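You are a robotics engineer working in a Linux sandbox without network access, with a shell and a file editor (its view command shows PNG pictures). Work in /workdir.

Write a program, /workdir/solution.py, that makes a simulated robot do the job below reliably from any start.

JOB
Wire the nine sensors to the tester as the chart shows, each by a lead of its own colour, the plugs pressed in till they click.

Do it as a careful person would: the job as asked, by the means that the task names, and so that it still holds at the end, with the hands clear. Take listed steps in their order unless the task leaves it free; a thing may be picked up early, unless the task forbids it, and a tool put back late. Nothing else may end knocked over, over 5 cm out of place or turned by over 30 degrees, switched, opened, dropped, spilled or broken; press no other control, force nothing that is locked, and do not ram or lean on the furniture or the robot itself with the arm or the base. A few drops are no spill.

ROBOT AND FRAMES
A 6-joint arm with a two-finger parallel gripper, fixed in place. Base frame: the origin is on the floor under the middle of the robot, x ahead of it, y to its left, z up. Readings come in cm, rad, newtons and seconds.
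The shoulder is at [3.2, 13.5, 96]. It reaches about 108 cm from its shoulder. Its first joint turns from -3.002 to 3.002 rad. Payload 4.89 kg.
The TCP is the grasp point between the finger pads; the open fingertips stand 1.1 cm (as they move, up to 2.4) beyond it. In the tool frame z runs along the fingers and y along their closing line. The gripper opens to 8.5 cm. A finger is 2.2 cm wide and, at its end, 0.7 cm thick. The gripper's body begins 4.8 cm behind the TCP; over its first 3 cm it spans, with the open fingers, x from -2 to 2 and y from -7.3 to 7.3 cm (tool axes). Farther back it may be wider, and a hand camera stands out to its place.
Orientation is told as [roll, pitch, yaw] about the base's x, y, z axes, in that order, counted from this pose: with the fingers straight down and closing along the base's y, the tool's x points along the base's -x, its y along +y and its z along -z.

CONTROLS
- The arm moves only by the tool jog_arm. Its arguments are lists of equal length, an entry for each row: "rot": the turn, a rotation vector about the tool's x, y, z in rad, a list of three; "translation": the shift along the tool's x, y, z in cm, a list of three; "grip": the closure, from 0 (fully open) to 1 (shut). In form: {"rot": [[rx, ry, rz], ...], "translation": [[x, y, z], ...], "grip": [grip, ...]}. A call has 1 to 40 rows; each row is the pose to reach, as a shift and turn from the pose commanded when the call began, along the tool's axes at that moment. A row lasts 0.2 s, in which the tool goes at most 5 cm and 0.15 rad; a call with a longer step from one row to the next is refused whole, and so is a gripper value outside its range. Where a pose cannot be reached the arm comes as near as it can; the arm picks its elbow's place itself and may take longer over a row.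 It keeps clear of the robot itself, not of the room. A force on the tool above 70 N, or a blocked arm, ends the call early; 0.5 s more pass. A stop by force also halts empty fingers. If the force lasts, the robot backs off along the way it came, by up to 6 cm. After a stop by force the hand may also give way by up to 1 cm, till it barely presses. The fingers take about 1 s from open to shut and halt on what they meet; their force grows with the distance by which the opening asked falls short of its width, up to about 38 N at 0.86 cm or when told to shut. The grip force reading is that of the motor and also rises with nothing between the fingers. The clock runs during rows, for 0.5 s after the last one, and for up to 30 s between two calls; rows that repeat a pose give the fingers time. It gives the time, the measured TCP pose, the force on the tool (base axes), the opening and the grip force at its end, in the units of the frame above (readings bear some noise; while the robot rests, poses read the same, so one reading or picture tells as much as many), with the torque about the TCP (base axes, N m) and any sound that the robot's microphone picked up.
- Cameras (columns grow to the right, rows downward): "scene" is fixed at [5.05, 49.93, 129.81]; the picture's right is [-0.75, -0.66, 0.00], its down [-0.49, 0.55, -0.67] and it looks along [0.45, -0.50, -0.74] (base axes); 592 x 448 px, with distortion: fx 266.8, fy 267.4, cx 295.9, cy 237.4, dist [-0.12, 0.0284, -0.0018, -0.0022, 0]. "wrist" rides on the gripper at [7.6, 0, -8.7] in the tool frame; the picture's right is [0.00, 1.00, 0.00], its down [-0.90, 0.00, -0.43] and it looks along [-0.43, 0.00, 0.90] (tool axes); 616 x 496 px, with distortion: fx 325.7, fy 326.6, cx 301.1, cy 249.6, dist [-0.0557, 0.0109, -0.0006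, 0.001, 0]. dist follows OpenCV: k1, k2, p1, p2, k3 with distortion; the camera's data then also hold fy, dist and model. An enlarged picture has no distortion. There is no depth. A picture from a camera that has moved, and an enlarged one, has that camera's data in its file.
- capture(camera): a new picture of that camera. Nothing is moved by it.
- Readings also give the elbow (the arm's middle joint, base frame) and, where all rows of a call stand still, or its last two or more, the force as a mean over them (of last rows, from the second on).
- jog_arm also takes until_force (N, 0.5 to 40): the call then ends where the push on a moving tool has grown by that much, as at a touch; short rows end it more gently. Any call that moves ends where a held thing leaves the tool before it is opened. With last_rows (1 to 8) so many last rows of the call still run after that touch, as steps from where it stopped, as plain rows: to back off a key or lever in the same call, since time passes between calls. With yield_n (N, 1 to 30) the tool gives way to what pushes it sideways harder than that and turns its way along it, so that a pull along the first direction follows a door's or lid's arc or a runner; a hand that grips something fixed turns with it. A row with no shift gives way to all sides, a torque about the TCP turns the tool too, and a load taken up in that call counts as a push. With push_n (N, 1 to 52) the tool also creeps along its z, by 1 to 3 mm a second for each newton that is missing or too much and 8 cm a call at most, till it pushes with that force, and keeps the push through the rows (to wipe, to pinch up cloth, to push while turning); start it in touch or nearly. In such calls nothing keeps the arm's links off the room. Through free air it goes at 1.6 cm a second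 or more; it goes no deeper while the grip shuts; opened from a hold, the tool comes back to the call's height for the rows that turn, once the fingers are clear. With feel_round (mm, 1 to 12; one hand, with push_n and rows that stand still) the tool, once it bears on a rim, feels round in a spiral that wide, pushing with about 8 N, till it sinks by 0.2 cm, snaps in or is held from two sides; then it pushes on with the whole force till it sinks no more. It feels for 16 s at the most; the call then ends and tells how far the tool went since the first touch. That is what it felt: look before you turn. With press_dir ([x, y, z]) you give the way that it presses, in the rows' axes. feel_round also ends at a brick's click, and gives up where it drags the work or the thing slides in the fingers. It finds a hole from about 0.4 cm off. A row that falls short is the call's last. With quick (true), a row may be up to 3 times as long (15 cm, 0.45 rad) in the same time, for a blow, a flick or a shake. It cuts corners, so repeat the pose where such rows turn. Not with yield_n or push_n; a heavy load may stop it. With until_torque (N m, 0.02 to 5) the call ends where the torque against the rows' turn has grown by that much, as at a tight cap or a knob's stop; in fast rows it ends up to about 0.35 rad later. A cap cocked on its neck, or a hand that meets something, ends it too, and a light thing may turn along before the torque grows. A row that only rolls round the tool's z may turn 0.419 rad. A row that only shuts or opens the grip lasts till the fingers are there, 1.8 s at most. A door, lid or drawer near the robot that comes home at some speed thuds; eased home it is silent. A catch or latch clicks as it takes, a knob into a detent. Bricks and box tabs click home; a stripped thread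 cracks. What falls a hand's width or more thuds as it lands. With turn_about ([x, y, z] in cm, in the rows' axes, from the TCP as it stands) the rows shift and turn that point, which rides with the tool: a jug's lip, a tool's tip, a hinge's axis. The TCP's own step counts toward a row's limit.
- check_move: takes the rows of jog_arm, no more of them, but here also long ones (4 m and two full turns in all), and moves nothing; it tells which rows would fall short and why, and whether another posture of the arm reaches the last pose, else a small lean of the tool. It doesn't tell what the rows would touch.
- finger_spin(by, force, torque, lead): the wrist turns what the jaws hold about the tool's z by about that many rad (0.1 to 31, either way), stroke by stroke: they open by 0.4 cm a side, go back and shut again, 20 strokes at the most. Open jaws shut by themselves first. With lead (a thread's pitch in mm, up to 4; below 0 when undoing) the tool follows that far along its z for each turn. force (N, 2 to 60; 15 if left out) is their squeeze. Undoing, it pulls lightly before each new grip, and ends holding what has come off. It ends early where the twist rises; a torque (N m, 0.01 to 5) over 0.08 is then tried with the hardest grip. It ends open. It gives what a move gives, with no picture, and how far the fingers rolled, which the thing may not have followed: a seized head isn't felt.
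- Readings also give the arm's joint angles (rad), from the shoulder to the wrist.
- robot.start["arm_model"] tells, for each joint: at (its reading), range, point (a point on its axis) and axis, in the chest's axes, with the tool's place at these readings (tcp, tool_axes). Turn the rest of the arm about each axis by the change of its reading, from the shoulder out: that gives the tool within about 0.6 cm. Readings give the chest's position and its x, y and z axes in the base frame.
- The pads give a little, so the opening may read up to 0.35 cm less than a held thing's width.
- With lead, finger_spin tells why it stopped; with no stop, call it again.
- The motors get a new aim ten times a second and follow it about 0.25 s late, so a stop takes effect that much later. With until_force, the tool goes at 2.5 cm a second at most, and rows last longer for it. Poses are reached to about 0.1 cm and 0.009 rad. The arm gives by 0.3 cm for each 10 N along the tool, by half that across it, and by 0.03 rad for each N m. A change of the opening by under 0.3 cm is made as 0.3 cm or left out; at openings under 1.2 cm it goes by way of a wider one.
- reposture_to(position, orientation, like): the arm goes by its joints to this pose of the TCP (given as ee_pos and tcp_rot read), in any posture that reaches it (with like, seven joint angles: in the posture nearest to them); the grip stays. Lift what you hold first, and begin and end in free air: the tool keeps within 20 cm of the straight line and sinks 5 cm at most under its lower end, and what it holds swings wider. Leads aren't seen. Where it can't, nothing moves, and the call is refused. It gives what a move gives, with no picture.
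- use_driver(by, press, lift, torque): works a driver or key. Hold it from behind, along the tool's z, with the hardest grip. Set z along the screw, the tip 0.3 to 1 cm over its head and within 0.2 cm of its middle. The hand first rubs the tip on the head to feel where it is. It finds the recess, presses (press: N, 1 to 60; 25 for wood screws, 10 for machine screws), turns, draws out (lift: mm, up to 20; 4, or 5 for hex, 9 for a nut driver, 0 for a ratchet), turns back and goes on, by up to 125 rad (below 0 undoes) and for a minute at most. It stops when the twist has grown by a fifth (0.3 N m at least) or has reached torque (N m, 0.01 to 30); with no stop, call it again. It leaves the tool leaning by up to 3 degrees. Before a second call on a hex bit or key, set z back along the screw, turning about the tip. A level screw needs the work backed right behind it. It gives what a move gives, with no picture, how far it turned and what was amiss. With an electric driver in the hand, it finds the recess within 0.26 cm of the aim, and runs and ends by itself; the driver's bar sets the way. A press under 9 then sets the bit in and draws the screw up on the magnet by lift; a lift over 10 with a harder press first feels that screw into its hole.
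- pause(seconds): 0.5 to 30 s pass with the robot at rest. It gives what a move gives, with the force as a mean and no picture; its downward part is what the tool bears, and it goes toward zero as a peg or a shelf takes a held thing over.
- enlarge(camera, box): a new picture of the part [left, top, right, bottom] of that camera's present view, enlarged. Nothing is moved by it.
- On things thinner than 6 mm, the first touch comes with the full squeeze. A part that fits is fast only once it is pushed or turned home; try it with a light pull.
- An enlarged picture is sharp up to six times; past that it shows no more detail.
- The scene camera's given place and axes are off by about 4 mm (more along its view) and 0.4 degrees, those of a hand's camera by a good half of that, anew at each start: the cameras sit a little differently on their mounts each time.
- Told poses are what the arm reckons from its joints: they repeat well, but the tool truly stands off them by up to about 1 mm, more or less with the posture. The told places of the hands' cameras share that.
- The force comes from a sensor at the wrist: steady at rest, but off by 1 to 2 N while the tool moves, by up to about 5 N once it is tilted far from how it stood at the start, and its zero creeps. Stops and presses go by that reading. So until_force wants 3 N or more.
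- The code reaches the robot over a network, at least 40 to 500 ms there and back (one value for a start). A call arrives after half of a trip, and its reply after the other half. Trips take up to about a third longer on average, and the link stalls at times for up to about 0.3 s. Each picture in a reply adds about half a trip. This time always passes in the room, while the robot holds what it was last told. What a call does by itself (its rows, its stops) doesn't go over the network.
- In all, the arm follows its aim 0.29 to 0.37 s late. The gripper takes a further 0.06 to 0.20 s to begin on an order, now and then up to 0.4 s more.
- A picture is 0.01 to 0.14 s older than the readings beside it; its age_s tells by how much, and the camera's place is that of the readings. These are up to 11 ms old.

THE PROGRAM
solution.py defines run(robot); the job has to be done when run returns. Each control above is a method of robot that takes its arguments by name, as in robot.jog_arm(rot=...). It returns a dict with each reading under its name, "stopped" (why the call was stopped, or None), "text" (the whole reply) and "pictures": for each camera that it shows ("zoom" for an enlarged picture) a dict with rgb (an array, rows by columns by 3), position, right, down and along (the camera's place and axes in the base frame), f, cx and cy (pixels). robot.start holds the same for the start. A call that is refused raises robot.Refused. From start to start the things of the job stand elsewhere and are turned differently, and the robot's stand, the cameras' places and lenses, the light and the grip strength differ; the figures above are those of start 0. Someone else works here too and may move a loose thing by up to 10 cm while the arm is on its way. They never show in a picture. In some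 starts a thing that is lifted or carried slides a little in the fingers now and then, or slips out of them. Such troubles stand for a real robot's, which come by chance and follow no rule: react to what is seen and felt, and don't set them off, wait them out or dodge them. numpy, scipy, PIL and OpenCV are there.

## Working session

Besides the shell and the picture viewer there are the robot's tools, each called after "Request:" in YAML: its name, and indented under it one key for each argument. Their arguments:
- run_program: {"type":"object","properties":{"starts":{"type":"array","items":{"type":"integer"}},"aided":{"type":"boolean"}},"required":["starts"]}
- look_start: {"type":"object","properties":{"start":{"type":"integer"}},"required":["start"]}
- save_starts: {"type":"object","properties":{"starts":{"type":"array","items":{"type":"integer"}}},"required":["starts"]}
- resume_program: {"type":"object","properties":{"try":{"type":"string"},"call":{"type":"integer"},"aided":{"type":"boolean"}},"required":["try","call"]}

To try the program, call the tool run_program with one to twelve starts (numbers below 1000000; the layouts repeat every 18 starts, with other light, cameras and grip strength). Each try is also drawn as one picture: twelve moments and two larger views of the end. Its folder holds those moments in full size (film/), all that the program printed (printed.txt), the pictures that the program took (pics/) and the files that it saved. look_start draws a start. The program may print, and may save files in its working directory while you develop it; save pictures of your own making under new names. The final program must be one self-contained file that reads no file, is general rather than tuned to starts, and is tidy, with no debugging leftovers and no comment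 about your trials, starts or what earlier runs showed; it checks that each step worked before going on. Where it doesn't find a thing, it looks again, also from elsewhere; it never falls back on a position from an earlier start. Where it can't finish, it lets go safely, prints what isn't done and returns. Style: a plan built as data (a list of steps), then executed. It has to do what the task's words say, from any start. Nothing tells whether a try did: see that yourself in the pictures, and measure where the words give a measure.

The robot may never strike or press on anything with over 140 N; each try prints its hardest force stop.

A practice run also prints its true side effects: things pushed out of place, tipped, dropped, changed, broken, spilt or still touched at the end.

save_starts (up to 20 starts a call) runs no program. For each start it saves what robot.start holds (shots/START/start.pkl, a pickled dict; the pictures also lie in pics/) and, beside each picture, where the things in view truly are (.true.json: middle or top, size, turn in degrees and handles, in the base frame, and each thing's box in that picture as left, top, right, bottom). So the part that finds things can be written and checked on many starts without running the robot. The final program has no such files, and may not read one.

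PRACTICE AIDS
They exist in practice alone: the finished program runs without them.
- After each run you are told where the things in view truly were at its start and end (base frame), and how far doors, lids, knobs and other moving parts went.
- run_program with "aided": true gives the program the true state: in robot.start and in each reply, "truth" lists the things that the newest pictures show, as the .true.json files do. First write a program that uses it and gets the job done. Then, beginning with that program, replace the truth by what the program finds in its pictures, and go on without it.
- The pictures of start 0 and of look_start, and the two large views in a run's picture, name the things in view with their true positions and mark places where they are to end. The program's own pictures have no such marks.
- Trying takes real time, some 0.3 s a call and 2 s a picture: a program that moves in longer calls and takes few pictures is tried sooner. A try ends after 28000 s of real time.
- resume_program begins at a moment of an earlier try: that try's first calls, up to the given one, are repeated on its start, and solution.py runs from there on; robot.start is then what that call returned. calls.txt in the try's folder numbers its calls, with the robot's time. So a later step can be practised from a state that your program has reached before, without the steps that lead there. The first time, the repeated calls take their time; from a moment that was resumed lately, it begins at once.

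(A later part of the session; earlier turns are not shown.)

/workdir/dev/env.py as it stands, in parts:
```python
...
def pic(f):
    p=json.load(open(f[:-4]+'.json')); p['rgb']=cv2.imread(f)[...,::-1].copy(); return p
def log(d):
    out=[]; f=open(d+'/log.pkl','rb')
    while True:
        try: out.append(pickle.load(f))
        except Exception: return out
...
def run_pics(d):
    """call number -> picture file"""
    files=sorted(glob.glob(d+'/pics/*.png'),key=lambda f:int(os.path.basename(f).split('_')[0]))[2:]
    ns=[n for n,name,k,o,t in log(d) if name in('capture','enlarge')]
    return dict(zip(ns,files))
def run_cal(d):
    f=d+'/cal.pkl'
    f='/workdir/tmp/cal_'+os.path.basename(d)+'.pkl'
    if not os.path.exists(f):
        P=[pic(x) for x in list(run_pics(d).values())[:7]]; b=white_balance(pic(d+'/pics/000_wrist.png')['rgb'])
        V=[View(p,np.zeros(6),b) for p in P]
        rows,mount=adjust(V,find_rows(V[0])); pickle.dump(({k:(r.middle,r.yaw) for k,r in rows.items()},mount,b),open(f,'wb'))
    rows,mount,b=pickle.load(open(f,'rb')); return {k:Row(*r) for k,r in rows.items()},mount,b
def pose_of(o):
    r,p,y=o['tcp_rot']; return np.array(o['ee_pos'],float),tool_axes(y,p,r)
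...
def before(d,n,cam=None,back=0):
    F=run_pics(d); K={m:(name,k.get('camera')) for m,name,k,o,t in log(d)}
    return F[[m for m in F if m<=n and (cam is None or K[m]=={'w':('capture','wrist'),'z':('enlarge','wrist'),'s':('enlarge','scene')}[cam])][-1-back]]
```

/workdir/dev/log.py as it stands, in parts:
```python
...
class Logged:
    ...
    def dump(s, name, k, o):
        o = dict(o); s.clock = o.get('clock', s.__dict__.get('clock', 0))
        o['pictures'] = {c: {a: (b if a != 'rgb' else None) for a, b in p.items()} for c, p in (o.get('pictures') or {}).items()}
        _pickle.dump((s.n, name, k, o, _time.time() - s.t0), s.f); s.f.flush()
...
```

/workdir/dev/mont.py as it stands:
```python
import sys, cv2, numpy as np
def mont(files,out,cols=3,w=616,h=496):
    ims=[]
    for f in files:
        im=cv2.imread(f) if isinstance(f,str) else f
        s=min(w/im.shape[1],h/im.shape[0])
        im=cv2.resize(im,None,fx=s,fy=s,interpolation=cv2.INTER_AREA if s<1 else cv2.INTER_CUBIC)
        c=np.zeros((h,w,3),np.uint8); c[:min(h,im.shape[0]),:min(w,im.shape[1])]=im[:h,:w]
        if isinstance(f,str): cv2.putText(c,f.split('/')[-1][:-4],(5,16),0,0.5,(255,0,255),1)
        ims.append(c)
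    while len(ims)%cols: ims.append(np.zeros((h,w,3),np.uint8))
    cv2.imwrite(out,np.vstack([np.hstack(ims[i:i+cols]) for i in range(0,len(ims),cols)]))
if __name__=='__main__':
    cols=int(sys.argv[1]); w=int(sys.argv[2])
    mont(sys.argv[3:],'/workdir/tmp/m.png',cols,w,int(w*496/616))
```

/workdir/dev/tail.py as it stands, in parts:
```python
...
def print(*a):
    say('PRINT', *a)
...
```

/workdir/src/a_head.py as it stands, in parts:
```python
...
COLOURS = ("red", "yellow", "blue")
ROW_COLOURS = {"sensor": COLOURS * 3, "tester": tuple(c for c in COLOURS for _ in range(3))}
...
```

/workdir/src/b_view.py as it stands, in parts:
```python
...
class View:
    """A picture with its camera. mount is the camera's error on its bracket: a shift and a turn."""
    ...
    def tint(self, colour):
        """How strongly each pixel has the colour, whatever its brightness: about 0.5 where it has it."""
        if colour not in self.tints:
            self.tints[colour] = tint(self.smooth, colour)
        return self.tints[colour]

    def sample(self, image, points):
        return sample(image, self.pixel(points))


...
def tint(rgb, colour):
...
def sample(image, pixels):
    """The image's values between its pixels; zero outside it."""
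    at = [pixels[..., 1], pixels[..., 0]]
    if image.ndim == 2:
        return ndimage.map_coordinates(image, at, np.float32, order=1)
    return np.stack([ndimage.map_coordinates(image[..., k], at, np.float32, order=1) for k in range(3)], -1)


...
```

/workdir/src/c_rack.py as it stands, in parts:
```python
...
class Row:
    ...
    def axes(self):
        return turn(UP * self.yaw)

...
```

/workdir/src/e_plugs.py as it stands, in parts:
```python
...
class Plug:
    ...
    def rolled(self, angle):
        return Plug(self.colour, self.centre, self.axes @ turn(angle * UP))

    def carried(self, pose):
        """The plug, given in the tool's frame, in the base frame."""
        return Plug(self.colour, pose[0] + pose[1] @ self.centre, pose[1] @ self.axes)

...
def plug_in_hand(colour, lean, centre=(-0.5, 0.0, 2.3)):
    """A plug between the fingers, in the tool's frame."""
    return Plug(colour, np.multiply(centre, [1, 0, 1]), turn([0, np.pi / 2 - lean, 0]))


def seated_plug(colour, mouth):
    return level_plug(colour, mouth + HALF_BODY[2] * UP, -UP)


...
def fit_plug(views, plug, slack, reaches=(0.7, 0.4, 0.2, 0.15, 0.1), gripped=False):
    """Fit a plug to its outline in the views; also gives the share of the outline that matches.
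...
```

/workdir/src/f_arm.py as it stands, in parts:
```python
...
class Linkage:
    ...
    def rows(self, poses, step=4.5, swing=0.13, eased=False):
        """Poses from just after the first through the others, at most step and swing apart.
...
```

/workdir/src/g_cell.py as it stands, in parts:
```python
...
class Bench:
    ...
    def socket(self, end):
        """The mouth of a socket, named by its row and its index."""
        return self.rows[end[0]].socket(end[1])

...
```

View /workdir/tmp/m.png

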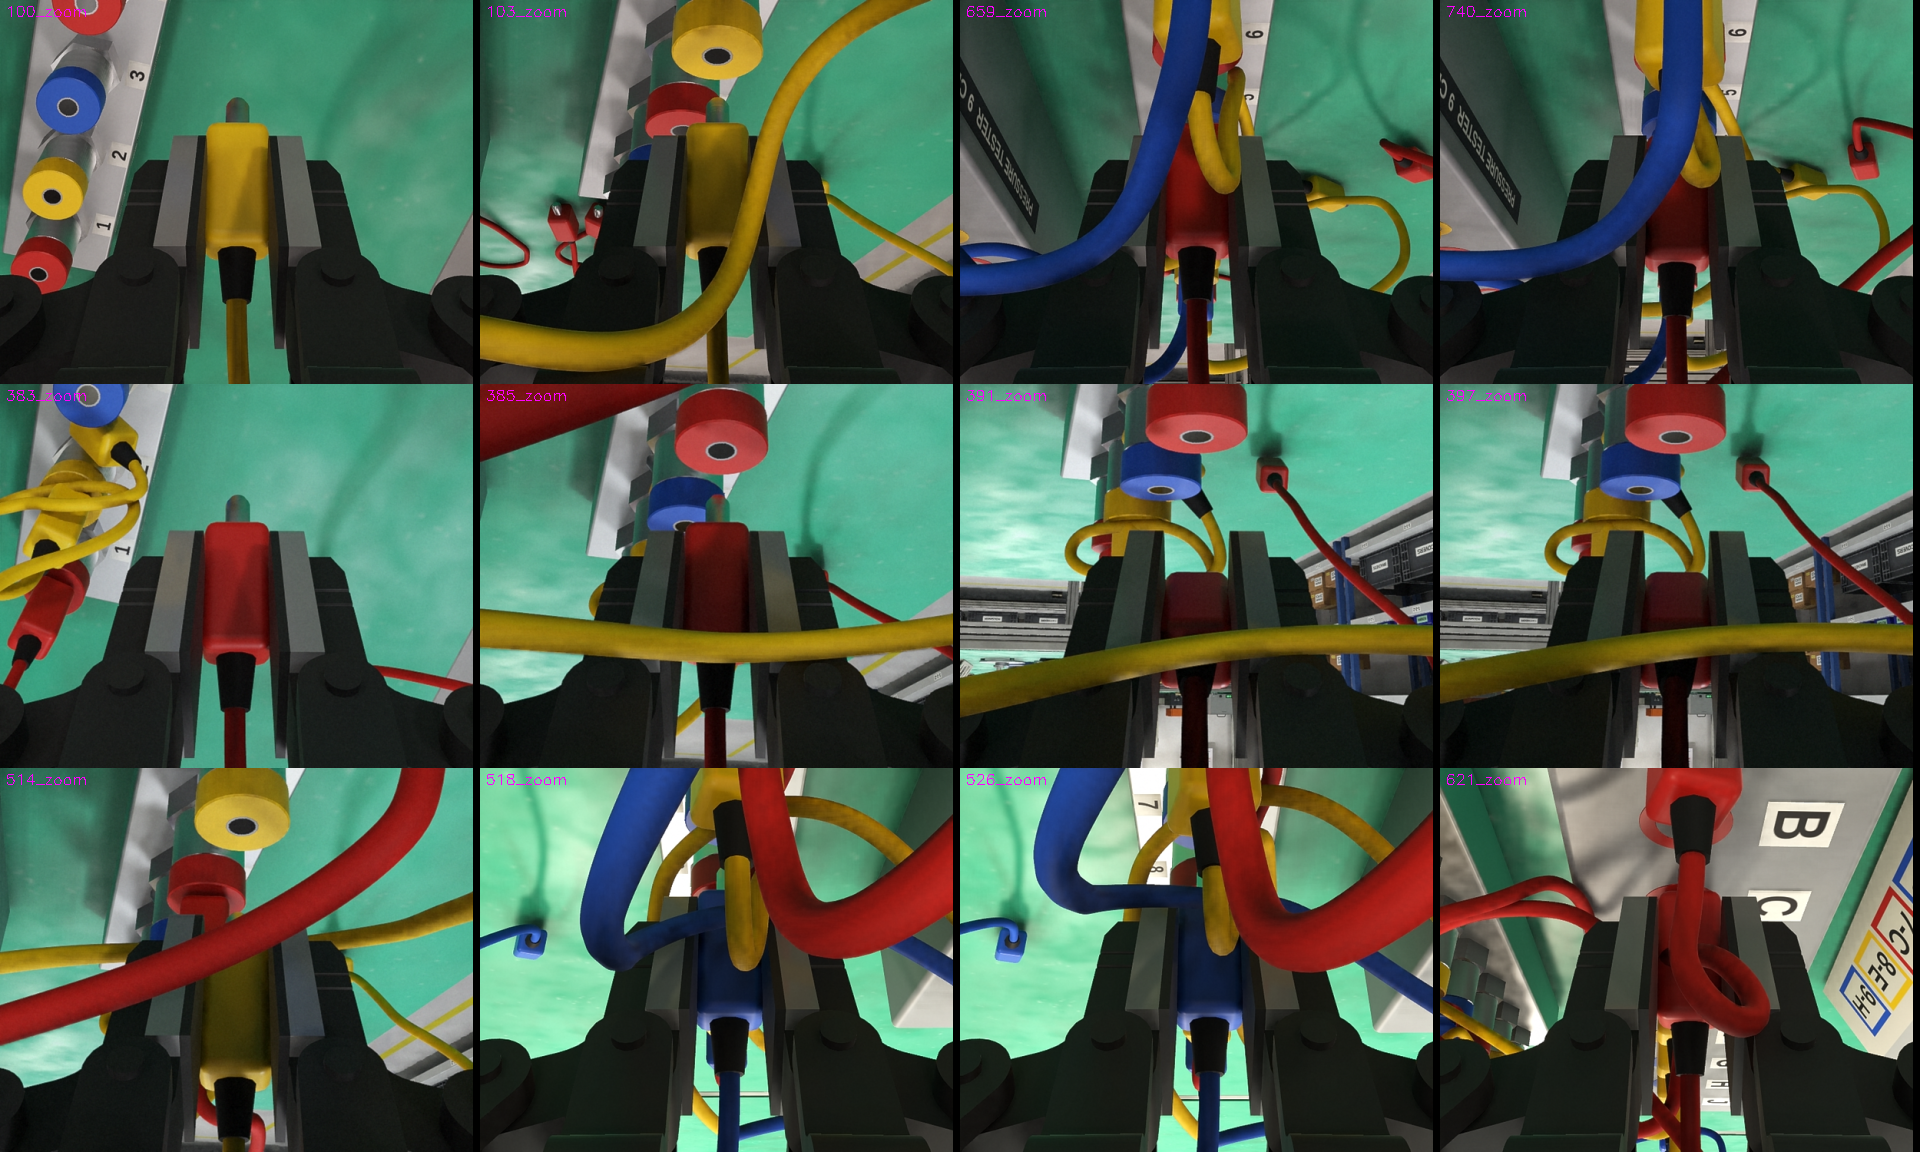

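```bash
cd /workdir && cat > tmp/a.py <<'E'
exec(open('dev/env.py').read())
d='runs/016_start10'; e='runs/016_start9'
fs=[before(e,28,'w'),before(e,45,'w',1),before(e,46,'s'),before(e,114,'s'),before(d,178,'w'),before(d,195,'w',1),before(d,196,'s'),before(d,229,'w',1),before(e,522,'w'),before(e,539,'w',1),before(e,604,'w'),before(e,621,'w',1)]
mont(fs,'tmp/m.png',4,480,384)
E
python3 tmp/a.py
```

```text
(no output)
```

View /workdir/tmp/m.png

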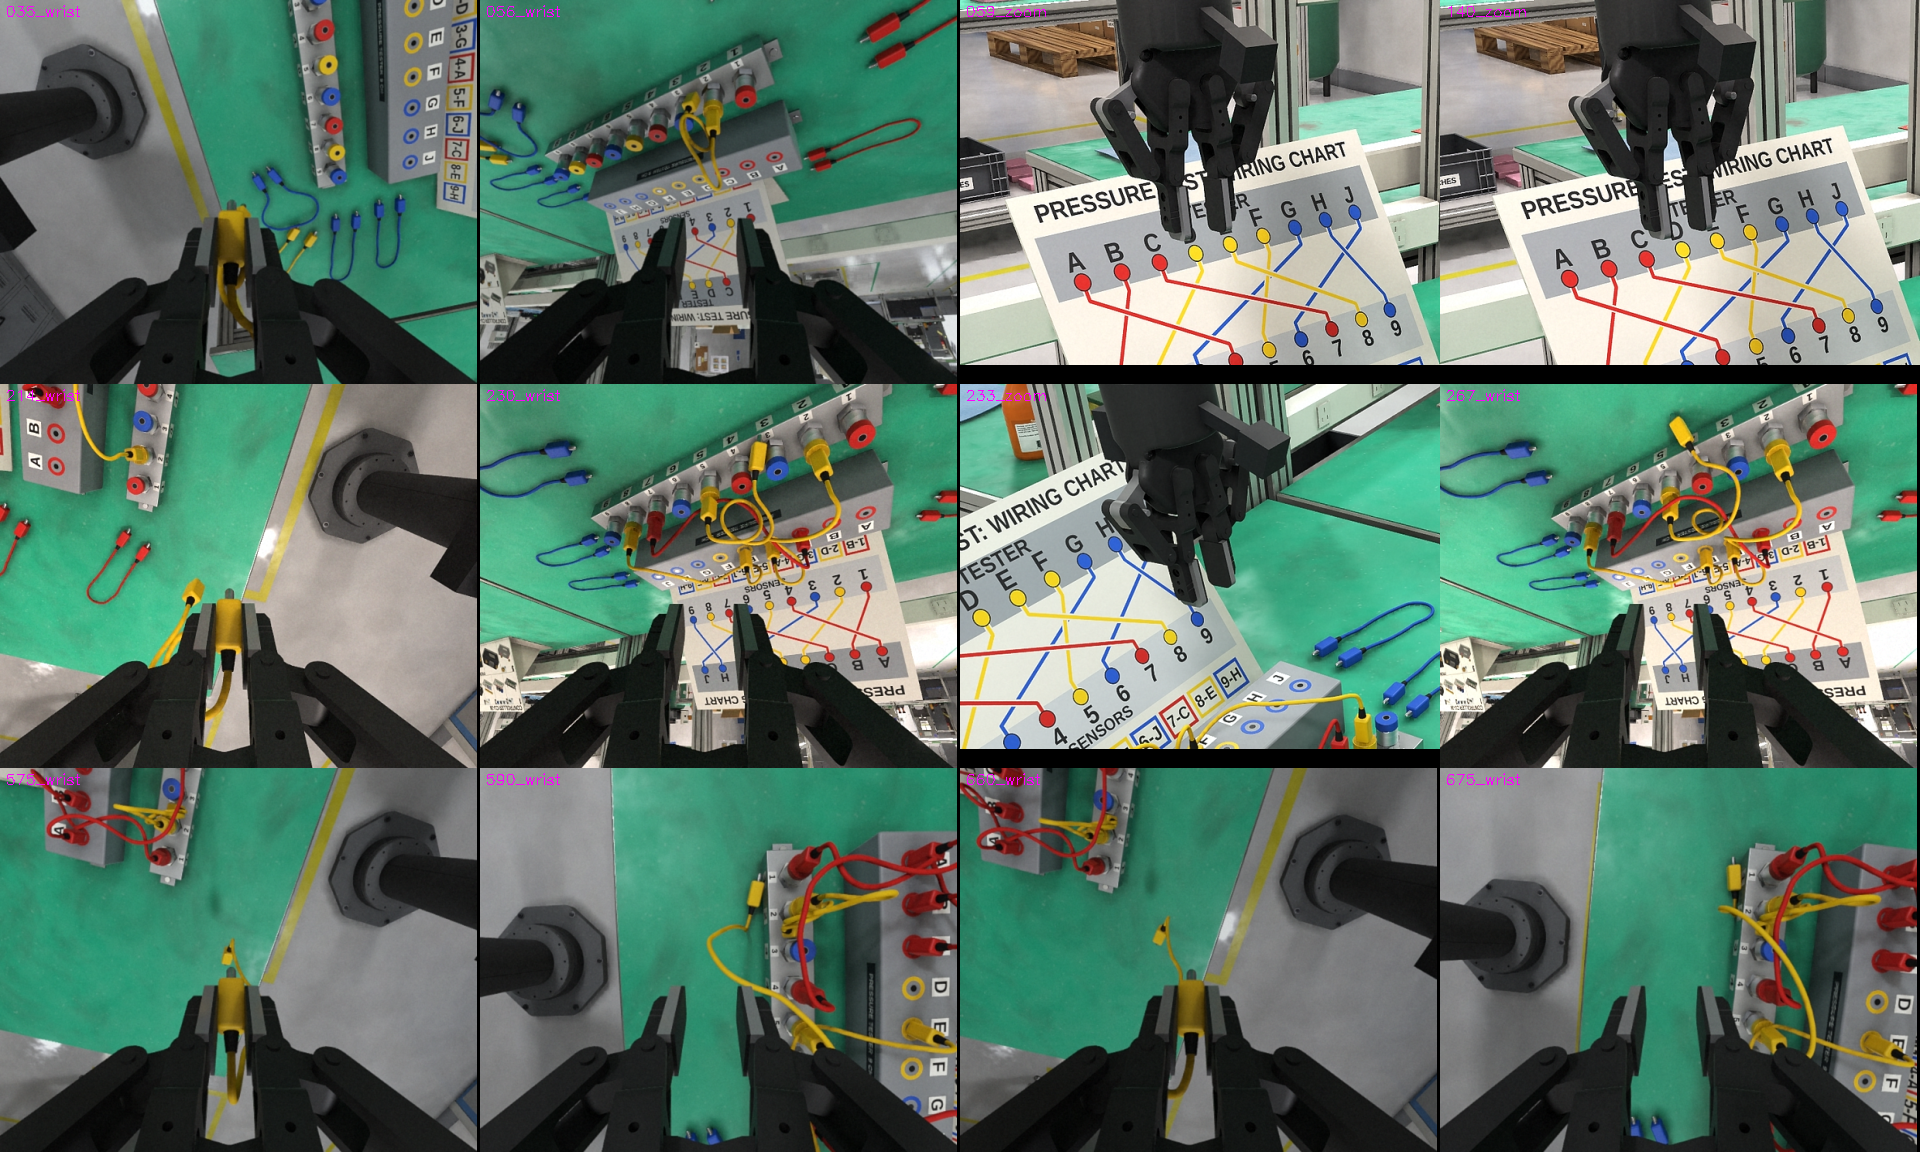

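```bash
cd /workdir
mkdir -p bak/ctx4 && cp src/* bak/ctx4/
cat > tmp/t3.py <<'E'
exec(open('dev/env.py').read())
import re
say=lambda *a:None
rowsout=[]
for d in ['runs/016_start%d'%k for k in (0,9,10,17)]:
    F=run_pics(d); rows,mount,b=run_cal(d)
    H={}
    for l in open(d+'/say.txt'):
        w=l.split()
        if len(w)>3 and w[3]=='WIRE': col=COLOURS[(int(w[4][0])-1)%3]
        if len(w)>3 and w[3]=='RESEAT': col=ROW_COLOURS['tester'][int(w[5][0])]
        if len(w)>3 and w[3]=='held':
            v=[float(x) for x in re.findall(r'-?\d+\.\d*(?:e-?\d+)?',l.split('held')[1])]
            H[int(w[0])]=(col,v)
    prev=None
    for n,name,k,o,t in log(d):
        if 'ee_pos' in o:
            pose=pose_of(o); w=o['width']
            if w>2.2: prev=None
        if n in H:
            col,v=H[n]
            c=pose[0]+pose[1]@[-0.5,0,2.3]
            T=[x for x in o['truth'] if 'plug' in x['name'] and np.linalg.norm(x['centre']-c)<2]
            tc=(T[0]['centre']-pose[0])@pose[1] if T else None
            rowsout.append(dict(d=d,n=n,f=F[n],mount=mount,b=b,pose=pose,col=col,prev=prev,v=v,tc=tc,w=w))
            if len(v)>3 and v[4]>0.93: prev=v
pickle.dump(rowsout,open('tmp/inhand.pkl','wb'))
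print(len(rowsout))
for r in rowsout:
    v=r['v']
    if len(v)>3 and v[4]>0.95 and (r['prev'] is None or abs(v[3]-r['prev'][3])<2): continue
    s=''
    if r['prev']:
        view=View(pic(r['f']),r['mount'],r['b'])
        g=plug_in_hand(r['col'],np.radians(r['prev'][3]),r['prev'][:3]); g.centre[1]=r['prev'][1]
        p,m=fit_plug([view],g.carried(r['pose']),(0.01,0.1,0.01,0.02,0.003,0.01),(0.1,0.06,0.04),gripped=True)
        s='old %.2f'%m
    print(r['d'][-2:],r['n'],'prev',r['prev'] and r['prev'][:4],'new',v,'true',r['tc'],s)
E
python3 tmp/t3.py
```

```text
271
t0 158 prev [-0.15, 0.04, 2.91, 53.2] new [-0.11, 0.05, 2.88, 53.5, 0.91] true [-0.21  0.05  2.86] old 0.91
t0 208 prev [-0.28, 0.01, 2.48, 51.3] new [-0.29, 0.01, 2.47, 51.4, 0.95] true None old 0.96
t0 331 prev [-0.55, 0.02, 2.44, 59.2] new [-0.54, 0.01, 2.41, 58.9, 0.94] true [-0.55  0.04  2.38] old 0.93
t0 442 prev None new [0.09, 0.04, 2.35, -30.5, 0.94] true None 
t0 467 prev [-0.57, 0.06, 2.42, 59.2] new [-0.53, 0.09, 2.41, 59.2, 0.85] true None old 0.86
t0 475 prev [-0.57, 0.06, 2.42, 59.2] new [0.85] true None old 0.81
t0 499 prev [-0.3, 0.06, 2.62, 48.2] new [-0.35, 0.03, 2.56, 48.5, 0.95] true None old 0.98
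t0 535 prev None new [-0.46, 0.07, 2.41, 58.5, 0.91] true [-0.46 -0.03  2.4 ] 
t0 537 prev None new [-0.44, 0.02, 2.38, 58.4, 0.92] true [-0.39 -0.05  2.34] 
t0 550 prev None new [-0.45, 0.04, 2.47, 60.5, 0.93] true [-0.49 -0.03  2.46] 
t0 552 prev None new [-0.45, 0.03, 2.38, 60.3, 0.9] true [-0.48  0.02  2.36] 
t0 565 prev None new [0.85] true None 
t0 567 prev None new [0.85] true None 
t9 190 prev [-0.52, 0.09, 2.43, 59.7] new [-0.51, 0.06, 2.51, 52.9, 0.99] true [-0.47  0.01  2.52] old 0.77
t9 213 prev [-0.04, 0.06, 2.43, 46.8] new [0.01, 0.05, 2.41, 43.0, 0.99] true [-0.04  0.03  2.45] old 0.92
t9 340 prev [-0.65, 0.08, 2.48, 59.1] new [-0.56, 0.07, 2.23, 45.3, 0.88] true None old 0.83
t9 346 prev [-0.65, 0.08, 2.48, 59.1] new [0.85] true None old 0.54
t9 352 prev [-0.65, 0.08, 2.48, 59.1] new [0.85] true None old 0.60
t9 358 prev [-0.65, 0.08, 2.48, 59.1] new [0.85] true None old 0.52
t9 364 prev [-0.65, 0.08, 2.48, 59.1] new [0.85] true None old 0.49
t9 370 prev [-0.65, 0.08, 2.48, 59.1] new [0.85] true None old 0.56
t9 463 prev [-0.46, 0.08, 2.37, 58.8] new [0.85] true None old 0.32
t9 469 prev [-0.46, 0.08, 2.37, 58.8] new [0.85] true None old 0.31
t9 476 prev [-0.46, 0.08, 2.37, 58.8] new [0.85] true None old 0.25
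t9 482 prev [-0.46, 0.08, 2.37, 58.8] new [0.85] true None old 0.32
t9 488 prev [-0.46, 0.08, 2.37, 58.8] new [0.85] true None old 0.29
t9 560 prev [-0.64, 0.08, 2.15, 56.9] new [-0.6, 0.07, 2.08, 56.7, 0.95] true None old 0.95
t9 567 prev [-0.6, 0.07, 2.08, 56.7] new [0.85] true None old 0.31
t9 573 prev [-0.6, 0.07, 2.08, 56.7] new [-0.99, 0.08, 1.45, 61.2, 0.94] true None old 0.34
t9 640 prev None new [-0.57, 0.05, 2.09, 62.3, 0.94] true None 
t9 642 prev [-0.57, 0.05, 2.09, 62.3] new [-0.53, 0.04, 2.04, 62.2, 0.93] true None old 0.93
t9 649 prev [-0.57, 0.05, 2.09, 62.3] new [-0.97, 0.03, 1.43, 67.1, 0.91] true None old 0.39
t9 684 prev [-0.97, 0.05, 2.72, 59.3] new [-0.97, 0.07, 2.71, 59.3, 0.91] true [-1.01 -0.03  2.7 ] old 0.90
10 240 prev [-0.1, 0.0, 2.18, 49.0] new [-0.01, 0.03, 2.09, 48.5, 0.95] true [-0.05  0.02  2.02] old 0.92
10 365 prev [-0.63, 0.02, 2.68, 59.2] new [-0.61, 0.04, 2.71, 58.8, 0.91] true None old 0.91
10 483 prev [-0.57, -0.01, 2.42, 65.7] new [-0.52, 0.01, 2.39, 65.7, 0.91] true None old 0.92
10 490 prev [-0.57, -0.01, 2.42, 65.7] new [-0.76, 0.04, 1.8, 70.3, 0.95] true None old 0.60
10 498 prev [-0.76, 0.04, 1.8, 70.3] new [-0.89, 0.04, 1.42, 73.7, 0.94] true None old 0.69
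10 540 prev [-0.66, 0.0, 2.54, 58.3] new [-1.14, 0.03, 2.08, 61.8, 0.94] true None old 0.55
10 548 prev [-1.14, 0.03, 2.08, 61.8] new [-1.27, 0.05, 1.81, 66.2, 0.93] true None old 0.59
10 588 prev [-0.49, 0.05, 2.45, 60.5] new [-1.01, 0.04, 1.81, 65.3, 0.96] true None old 0.65
10 621 prev [-0.47, 0.07, 2.55, 64.4] new [-0.48, 0.01, 2.58, 63.9, 0.94] true None old 0.94
17 81 prev [-0.53, -0.02, 2.44, 58.9] new [-0.99, -0.03, 3.41, 63.1, 0.86] true [-0.54 -0.05  2.48] old 0.81
17 89 prev [-0.53, -0.02, 2.44, 58.9] new [0.85] true [-0.56 -0.05  2.39] old 0.76
17 97 prev [-0.53, -0.02, 2.44, 58.9] new [0.85] true [-0.49 -0.04  2.44] old 0.73
17 105 prev [-0.53, -0.02, 2.44, 58.9] new [0.85] true [-0.58 -0.05  2.42] old 0.76
17 111 prev [-0.53, -0.02, 2.44, 58.9] new [-0.81, -0.02, 2.96, 48.9, 0.86] true [-0.54 -0.08  2.47] old 0.76
17 119 prev [-0.53, -0.02, 2.44, 58.9] new [0.85] true [-0.62 -0.05  2.37] old 0.64
17 213 prev None new [-0.09, -0.03, 2.28, 4.4, 0.93] true [-0.18  0.04  2.32] 
17 311 prev [-0.47, 0.0, 2.37, 59.6] new [-0.45, -0.0, 2.31, 59.6, 0.94] true [-0.46 -0.05  2.27] old 0.93
17 330 prev None new [-0.03, 0.01, 1.64, -14.3, 0.93] true [-0.11  0.05  1.82] 
17 504 prev [-0.58, 0.0, 2.49, 59.5] new [-0.59, 0.01, 2.52, 60.0, 0.94] true None old 0.95
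17 526 prev [-0.18, -0.01, 2.28, 51.4] new [-0.16, 0.04, 2.27, 50.9, 0.95] true None old 0.96
17 577 prev [-0.27, -0.01, 2.38, 55.0] new [-0.3, 0.02, 2.4, 54.7, 0.95] true None old 0.95
17 603 prev [-0.58, -0.01, 2.5, 59.0] new [-0.55, -0.03, 2.54, 59.2, 0.86] true [-0.54 -0.04  2.47] old 0.85
17 611 prev [-0.58, -0.01, 2.5, 59.0] new [-0.64, -0.02, 2.43, 65.0, 0.86] true [-0.66 -0.07  2.41] old 0.78
17 682 prev [-0.74, -0.01, 2.32, 56.4] new [0.85] true [-0.78  0.01  2.27] old 0.78
17 690 prev [-0.74, -0.01, 2.32, 56.4] new [0.85] true [-0.75 -0.06  2.29] old 0.83
17 698 prev [-0.74, -0.01, 2.32, 56.4] new [0.85] true [-0.74 -0.05  2.29] old 0.84
17 706 prev [-0.74, -0.01, 2.32, 56.4] new [-0.79, 0.01, 2.26, 57.5, 0.91] true [-0.82 -0.05  2.25] old 0.89
17 712 prev [-0.74, -0.01, 2.32, 56.4] new [0.85] true [-0.82 -0.1   2.23] old 0.84
17 718 prev [-0.74, -0.01, 2.32, 56.4] new [-0.81, 0.03, 2.23, 58.2, 0.94] true [-0.77 -0.05  2.18] old 0.70
17 759 prev [-0.62, -0.02, 2.49, 59.1] new [-0.57, 0.0, 2.5, 59.5, 0.95] true [-0.52 -0.03  2.42] old 0.96
```

```bash
cd /workdir && cat > tmp/t4.py <<'E'
exec(open('dev/env.py').read())
d='runs/016_start0'
F=run_pics(d); rows,mount,b=run_cal(d)
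ns=[n for n in F if 505<=n<=530]
ims=[]
for n in ns:
    v=View(pic(F[n]),mount,b); s=''
    for kind in rows:
        s+=' | '
        for i in range(9):
            p=seated_plug(ROW_COLOURS[kind][i],rows[kind].socket(i))
            q,m=fit_plug([v],p,(0.05,0.05,1.0,0.01,0.01,1.0))
            s+=' %.0f/%.0f'%(10*m,10*(q.centre[2]-p.centre[2]))
    print(n,s)
mont([F[n] for n in ns[:6]],'tmp/m.png',3,616,496)
E
python3 tmp/t4.py
```

```text
508  |  8/-0 9/-0 9/-0 9/-0 9/-0 5/2 8/-1 9/-1 2/-1 |  4/-5 4/-6 5/-6 4/-6 6/-6 6/-4 5/-6 9/-0 6/-6
510  |  3/0 7/0 9/0 9/-0 7/-7 9/-2 6/-2 10/-1 9/-1 |  6/-5 6/-4 6/-5 6/-5 4/-5 5/-6 8/-1 6/-6 6/-6
512  |  9/1 8/0 9/-0 8/-2 7/2 7/-1 7/-1 8/-1 3/-6 |  4/-7 4/-6 4/-7 4/-8 5/-7 6/-6 8/-0 6/-6 6/-8
514  |  5/0 8/-0 8/1 8/0 7/14 8/-3 7/0 9/-1 8/-0 |  5/-6 5/-6 5/-5 5/-7 6/-1 5/0 5/-8 8/0 5/-8
516  |  9/-0 7/-1 9/0 9/-0 8/-7 5/-1 0/0 0/0 0/0 |  5/-5 4/-5 5/-7 5/-6 6/-6 6/-6 9/-1 7/-6 0/0
518  |  10/0 9/0 9/1 6/-8 8/1 8/-1 9/0 9/0 9/-0 |  8/0 6/-3 5/-4 6/-4 4/-5 5/-6 6/-6 5/-5 5/-5
520  |  8/0 7/-0 9/1 8/1 7/3 1/-1 0/0 0/0 0/0 |  4/-7 5/-8 3/-8 5/-7 6/-9 7/-0 8/-1 10/-1 2/-9
522  |  9/2 9/-0 6/1 8/1 4/5 8/-1 7/0 8/-0 8/-0 |  6/-3 7/-5 3/-6 4/-8 4/-7 4/-9 5/-9 7/0 4/-9
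524  |  9/0 9/0 8/-0 9/-0 9/-0 6/1 6/-0 6/-0 9/-0 |  6/-5 6/-5 7/-5 7/-4 5/-5 8/-3 7/0 8/1 5/-4
526  |  0/0 0/0 0/0 6/0 9/-6 6/8 7/-1 9/-1 9/-1 |  0/0 7/-6 6/-6 6/-6 6/-6 5/-6 7/-0 6/-5 5/-4
528  |  8/1 9/0 9/-1 8/-1 7/-1 8/1 6/-1 8/-1 9/-0 |  4/-8 5/-9 4/-7 5/-8 5/-8 6/-6 5/-9 5/-7 4/-5
530  |  0/0 0/0 0/0 1/-2 7/6 5/-10 6/2 7/1 8/-0 |  2/-7 5/-7 5/-11 6/-8 5/-9 4/-9 6/-7 5/-7 8/1
```

View /workdir/tmp/m.png

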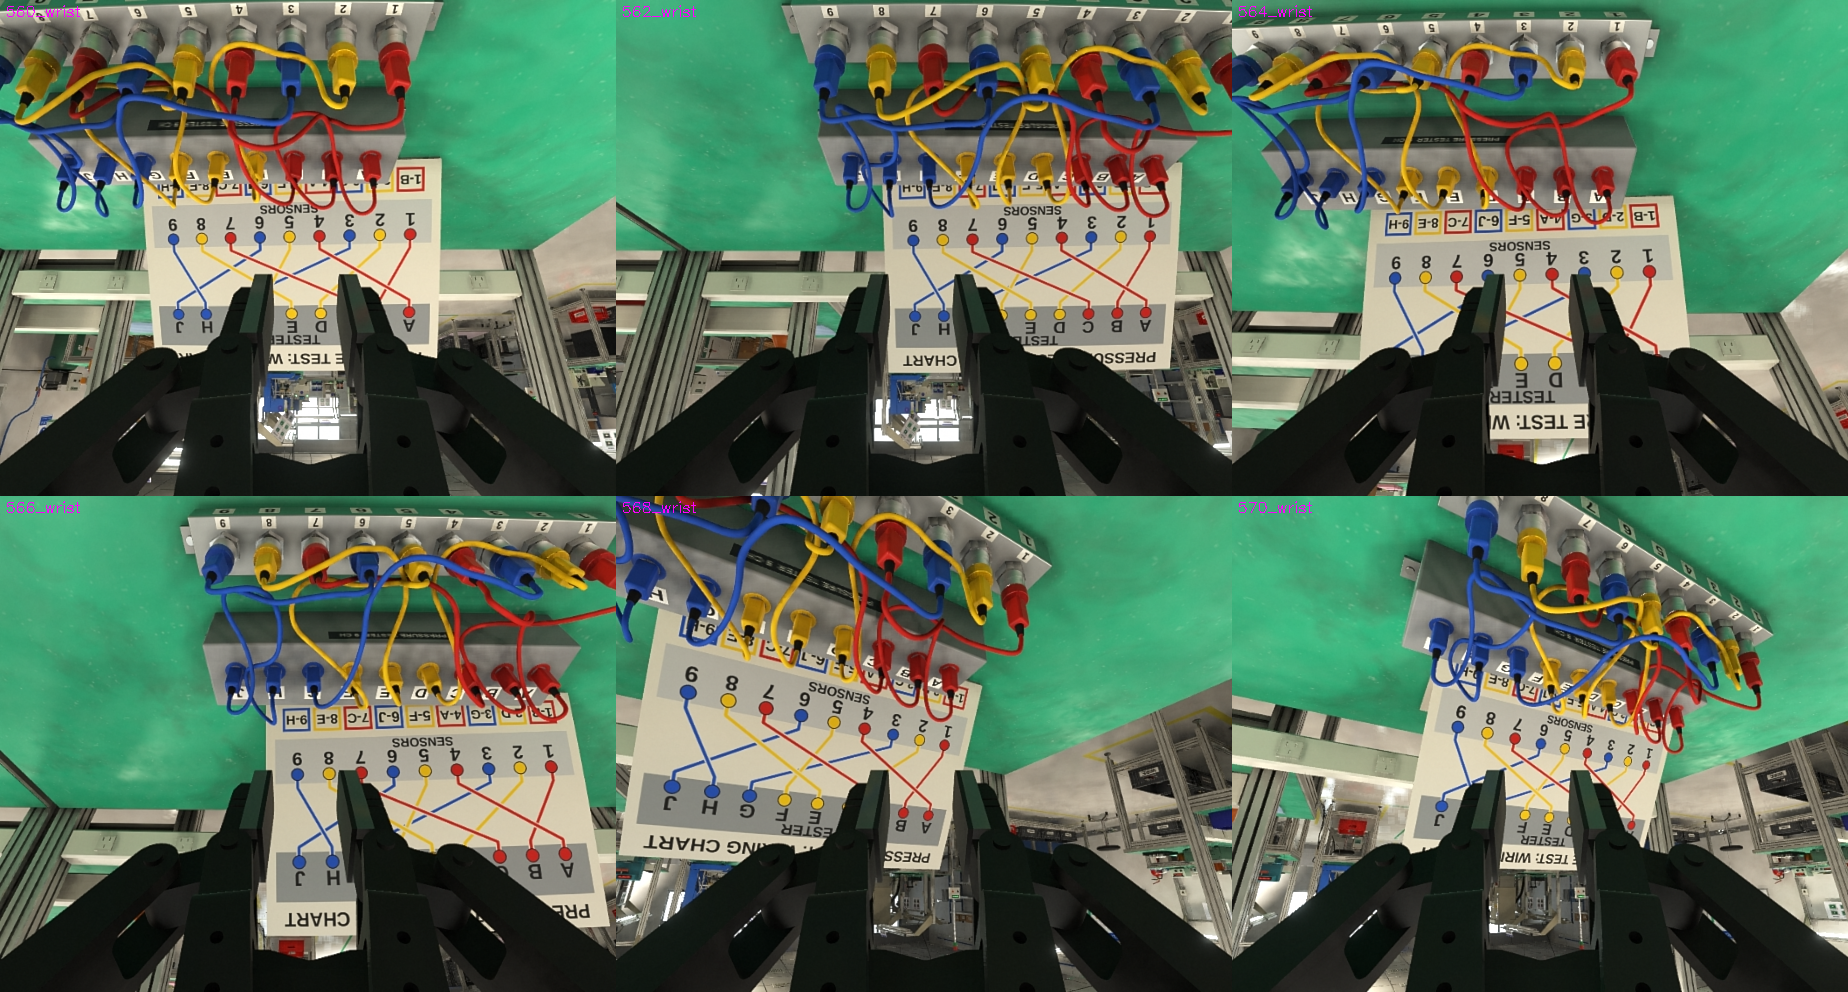

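```bash
cd /workdir && cat > tmp/t4.py <<'E'
exec(open('dev/env.py').read())
d='runs/016_start0'
F=run_pics(d); rows,mount,b=run_cal(d)
def st(v,p):
    best=max((fit_plug([v],p.rolled(r),(0.1,0.1,0.5,0.01,0.01,1.0),(0.15,0.15,0.1)) for r in (0,0.5,-0.5)),key=lambda f:f[1])
    body=p.centre+np.array(list(itertools.product((-0.4,0.4),(-0.4,0.4),(-1.1,-0.7,-0.3))))@p.axes.T
    return best[1],best[0].centre[2]-p.centre[2],np.mean(v.sample(v.tint(p.colour),body)>0.2)
for n in [n for n in F if 505<=n<=518]+[197,317,411]:
    v=View(pic(F[n]),mount,b); s=''
    for kind in rows:
        s+=' | '
        for i in range(9):
            p=seated_plug(ROW_COLOURS[kind][i],rows[kind].socket(i))
            s+=' %.0f/%.0f/%.0f'%tuple(10*np.array(st(v,p)))
    print(n,s)
E
python3 tmp/t4.py
```

```text
508  |  9/0/9 9/-0/10 10/-0/10 9/-0/10 9/-0/10 7/1/10 9/-1/4 10/-1/9 2/-2/0 |  8/-0/10 8/0/10 6/0/10 6/1/8 8/-1/10 7/-1/10 7/-0/8 9/-0/10 8/0/10
510  |  3/0/0 7/-0/9 10/0/9 10/0/8 8/0/8 9/-1/10 8/-1/9 9/-1/10 9/-0/8 |  9/-0/10 9/-0/10 8/-1/10 7/-1/10 6/-1/10 7/-2/5 8/-1/10 8/-0/10 9/-0/10
512  |  9/1/9 8/0/10 9/1/10 9/0/9 8/-1/6 7/1/9 8/-2/8 8/-1/10 4/-1/2 |  8/0/10 7/1/10 6/-0/10 7/-0/5 8/-1/10 7/-0/10 8/-0/9 9/-0/9 9/0/9
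514  |  4/0/5 8/0/10 8/1/8 8/1/7 8/1/9 9/-1/10 8/0/6 9/-0/10 9/1/9 |  9/0/9 8/0/9 7/-0/9 8/-1/10 7/-1/9 5/0/7 8/-0/10 7/1/10 8/0/10
516  |  9/-0/9 8/-1/8 9/0/8 9/0/8 9/0/7 5/-1/5 0/0/0 0/0/0 0/0/0 |  8/-0/9 7/-0/10 8/-0/10 7/-1/10 8/-1/10 9/-0/10 9/-1/10 9/-1/9 0/0/0
518  |  10/1/10 9/0/10 9/1/10 8/0/6 7/1/9 9/-1/8 9/0/8 10/0/8 9/-0/10 |  9/1/10 8/1/10 5/1/10 9/-0/10 6/-0/8 8/0/10 9/-0/10 8/0/10 9/-0/10
197  |  4/5/1 8/0/10 6/1/5 5/4/5 8/-1/10 4/2/4 7/1/10 7/1/10 4/-0/9 |  3/-1/1 2/-1/1 6/-0/10 8/-0/10 5/-1/10 5/-1/4 4/-3/6 4/-2/5 5/-2/4
317  |  10/1/10 10/1/10 6/2/2 9/-1/10 4/-2/2 0/0/0 0/0/0 0/0/0 0/0/0 |  8/0/9 7/1/10 8/1/9 7/1/8 7/0/10 6/1/9 0/0/0 0/0/0 0/0/0
411  |  9/0/10 9/-0/10 7/0/10 6/0/5 7/0/10 5/-1/8 6/2/10 6/-1/10 7/1/10 |  7/1/10 8/1/8 4/0/10 9/-0/10 6/-1/9 6/-0/10 7/-0/10 4/-1/4 3/-1/4
```

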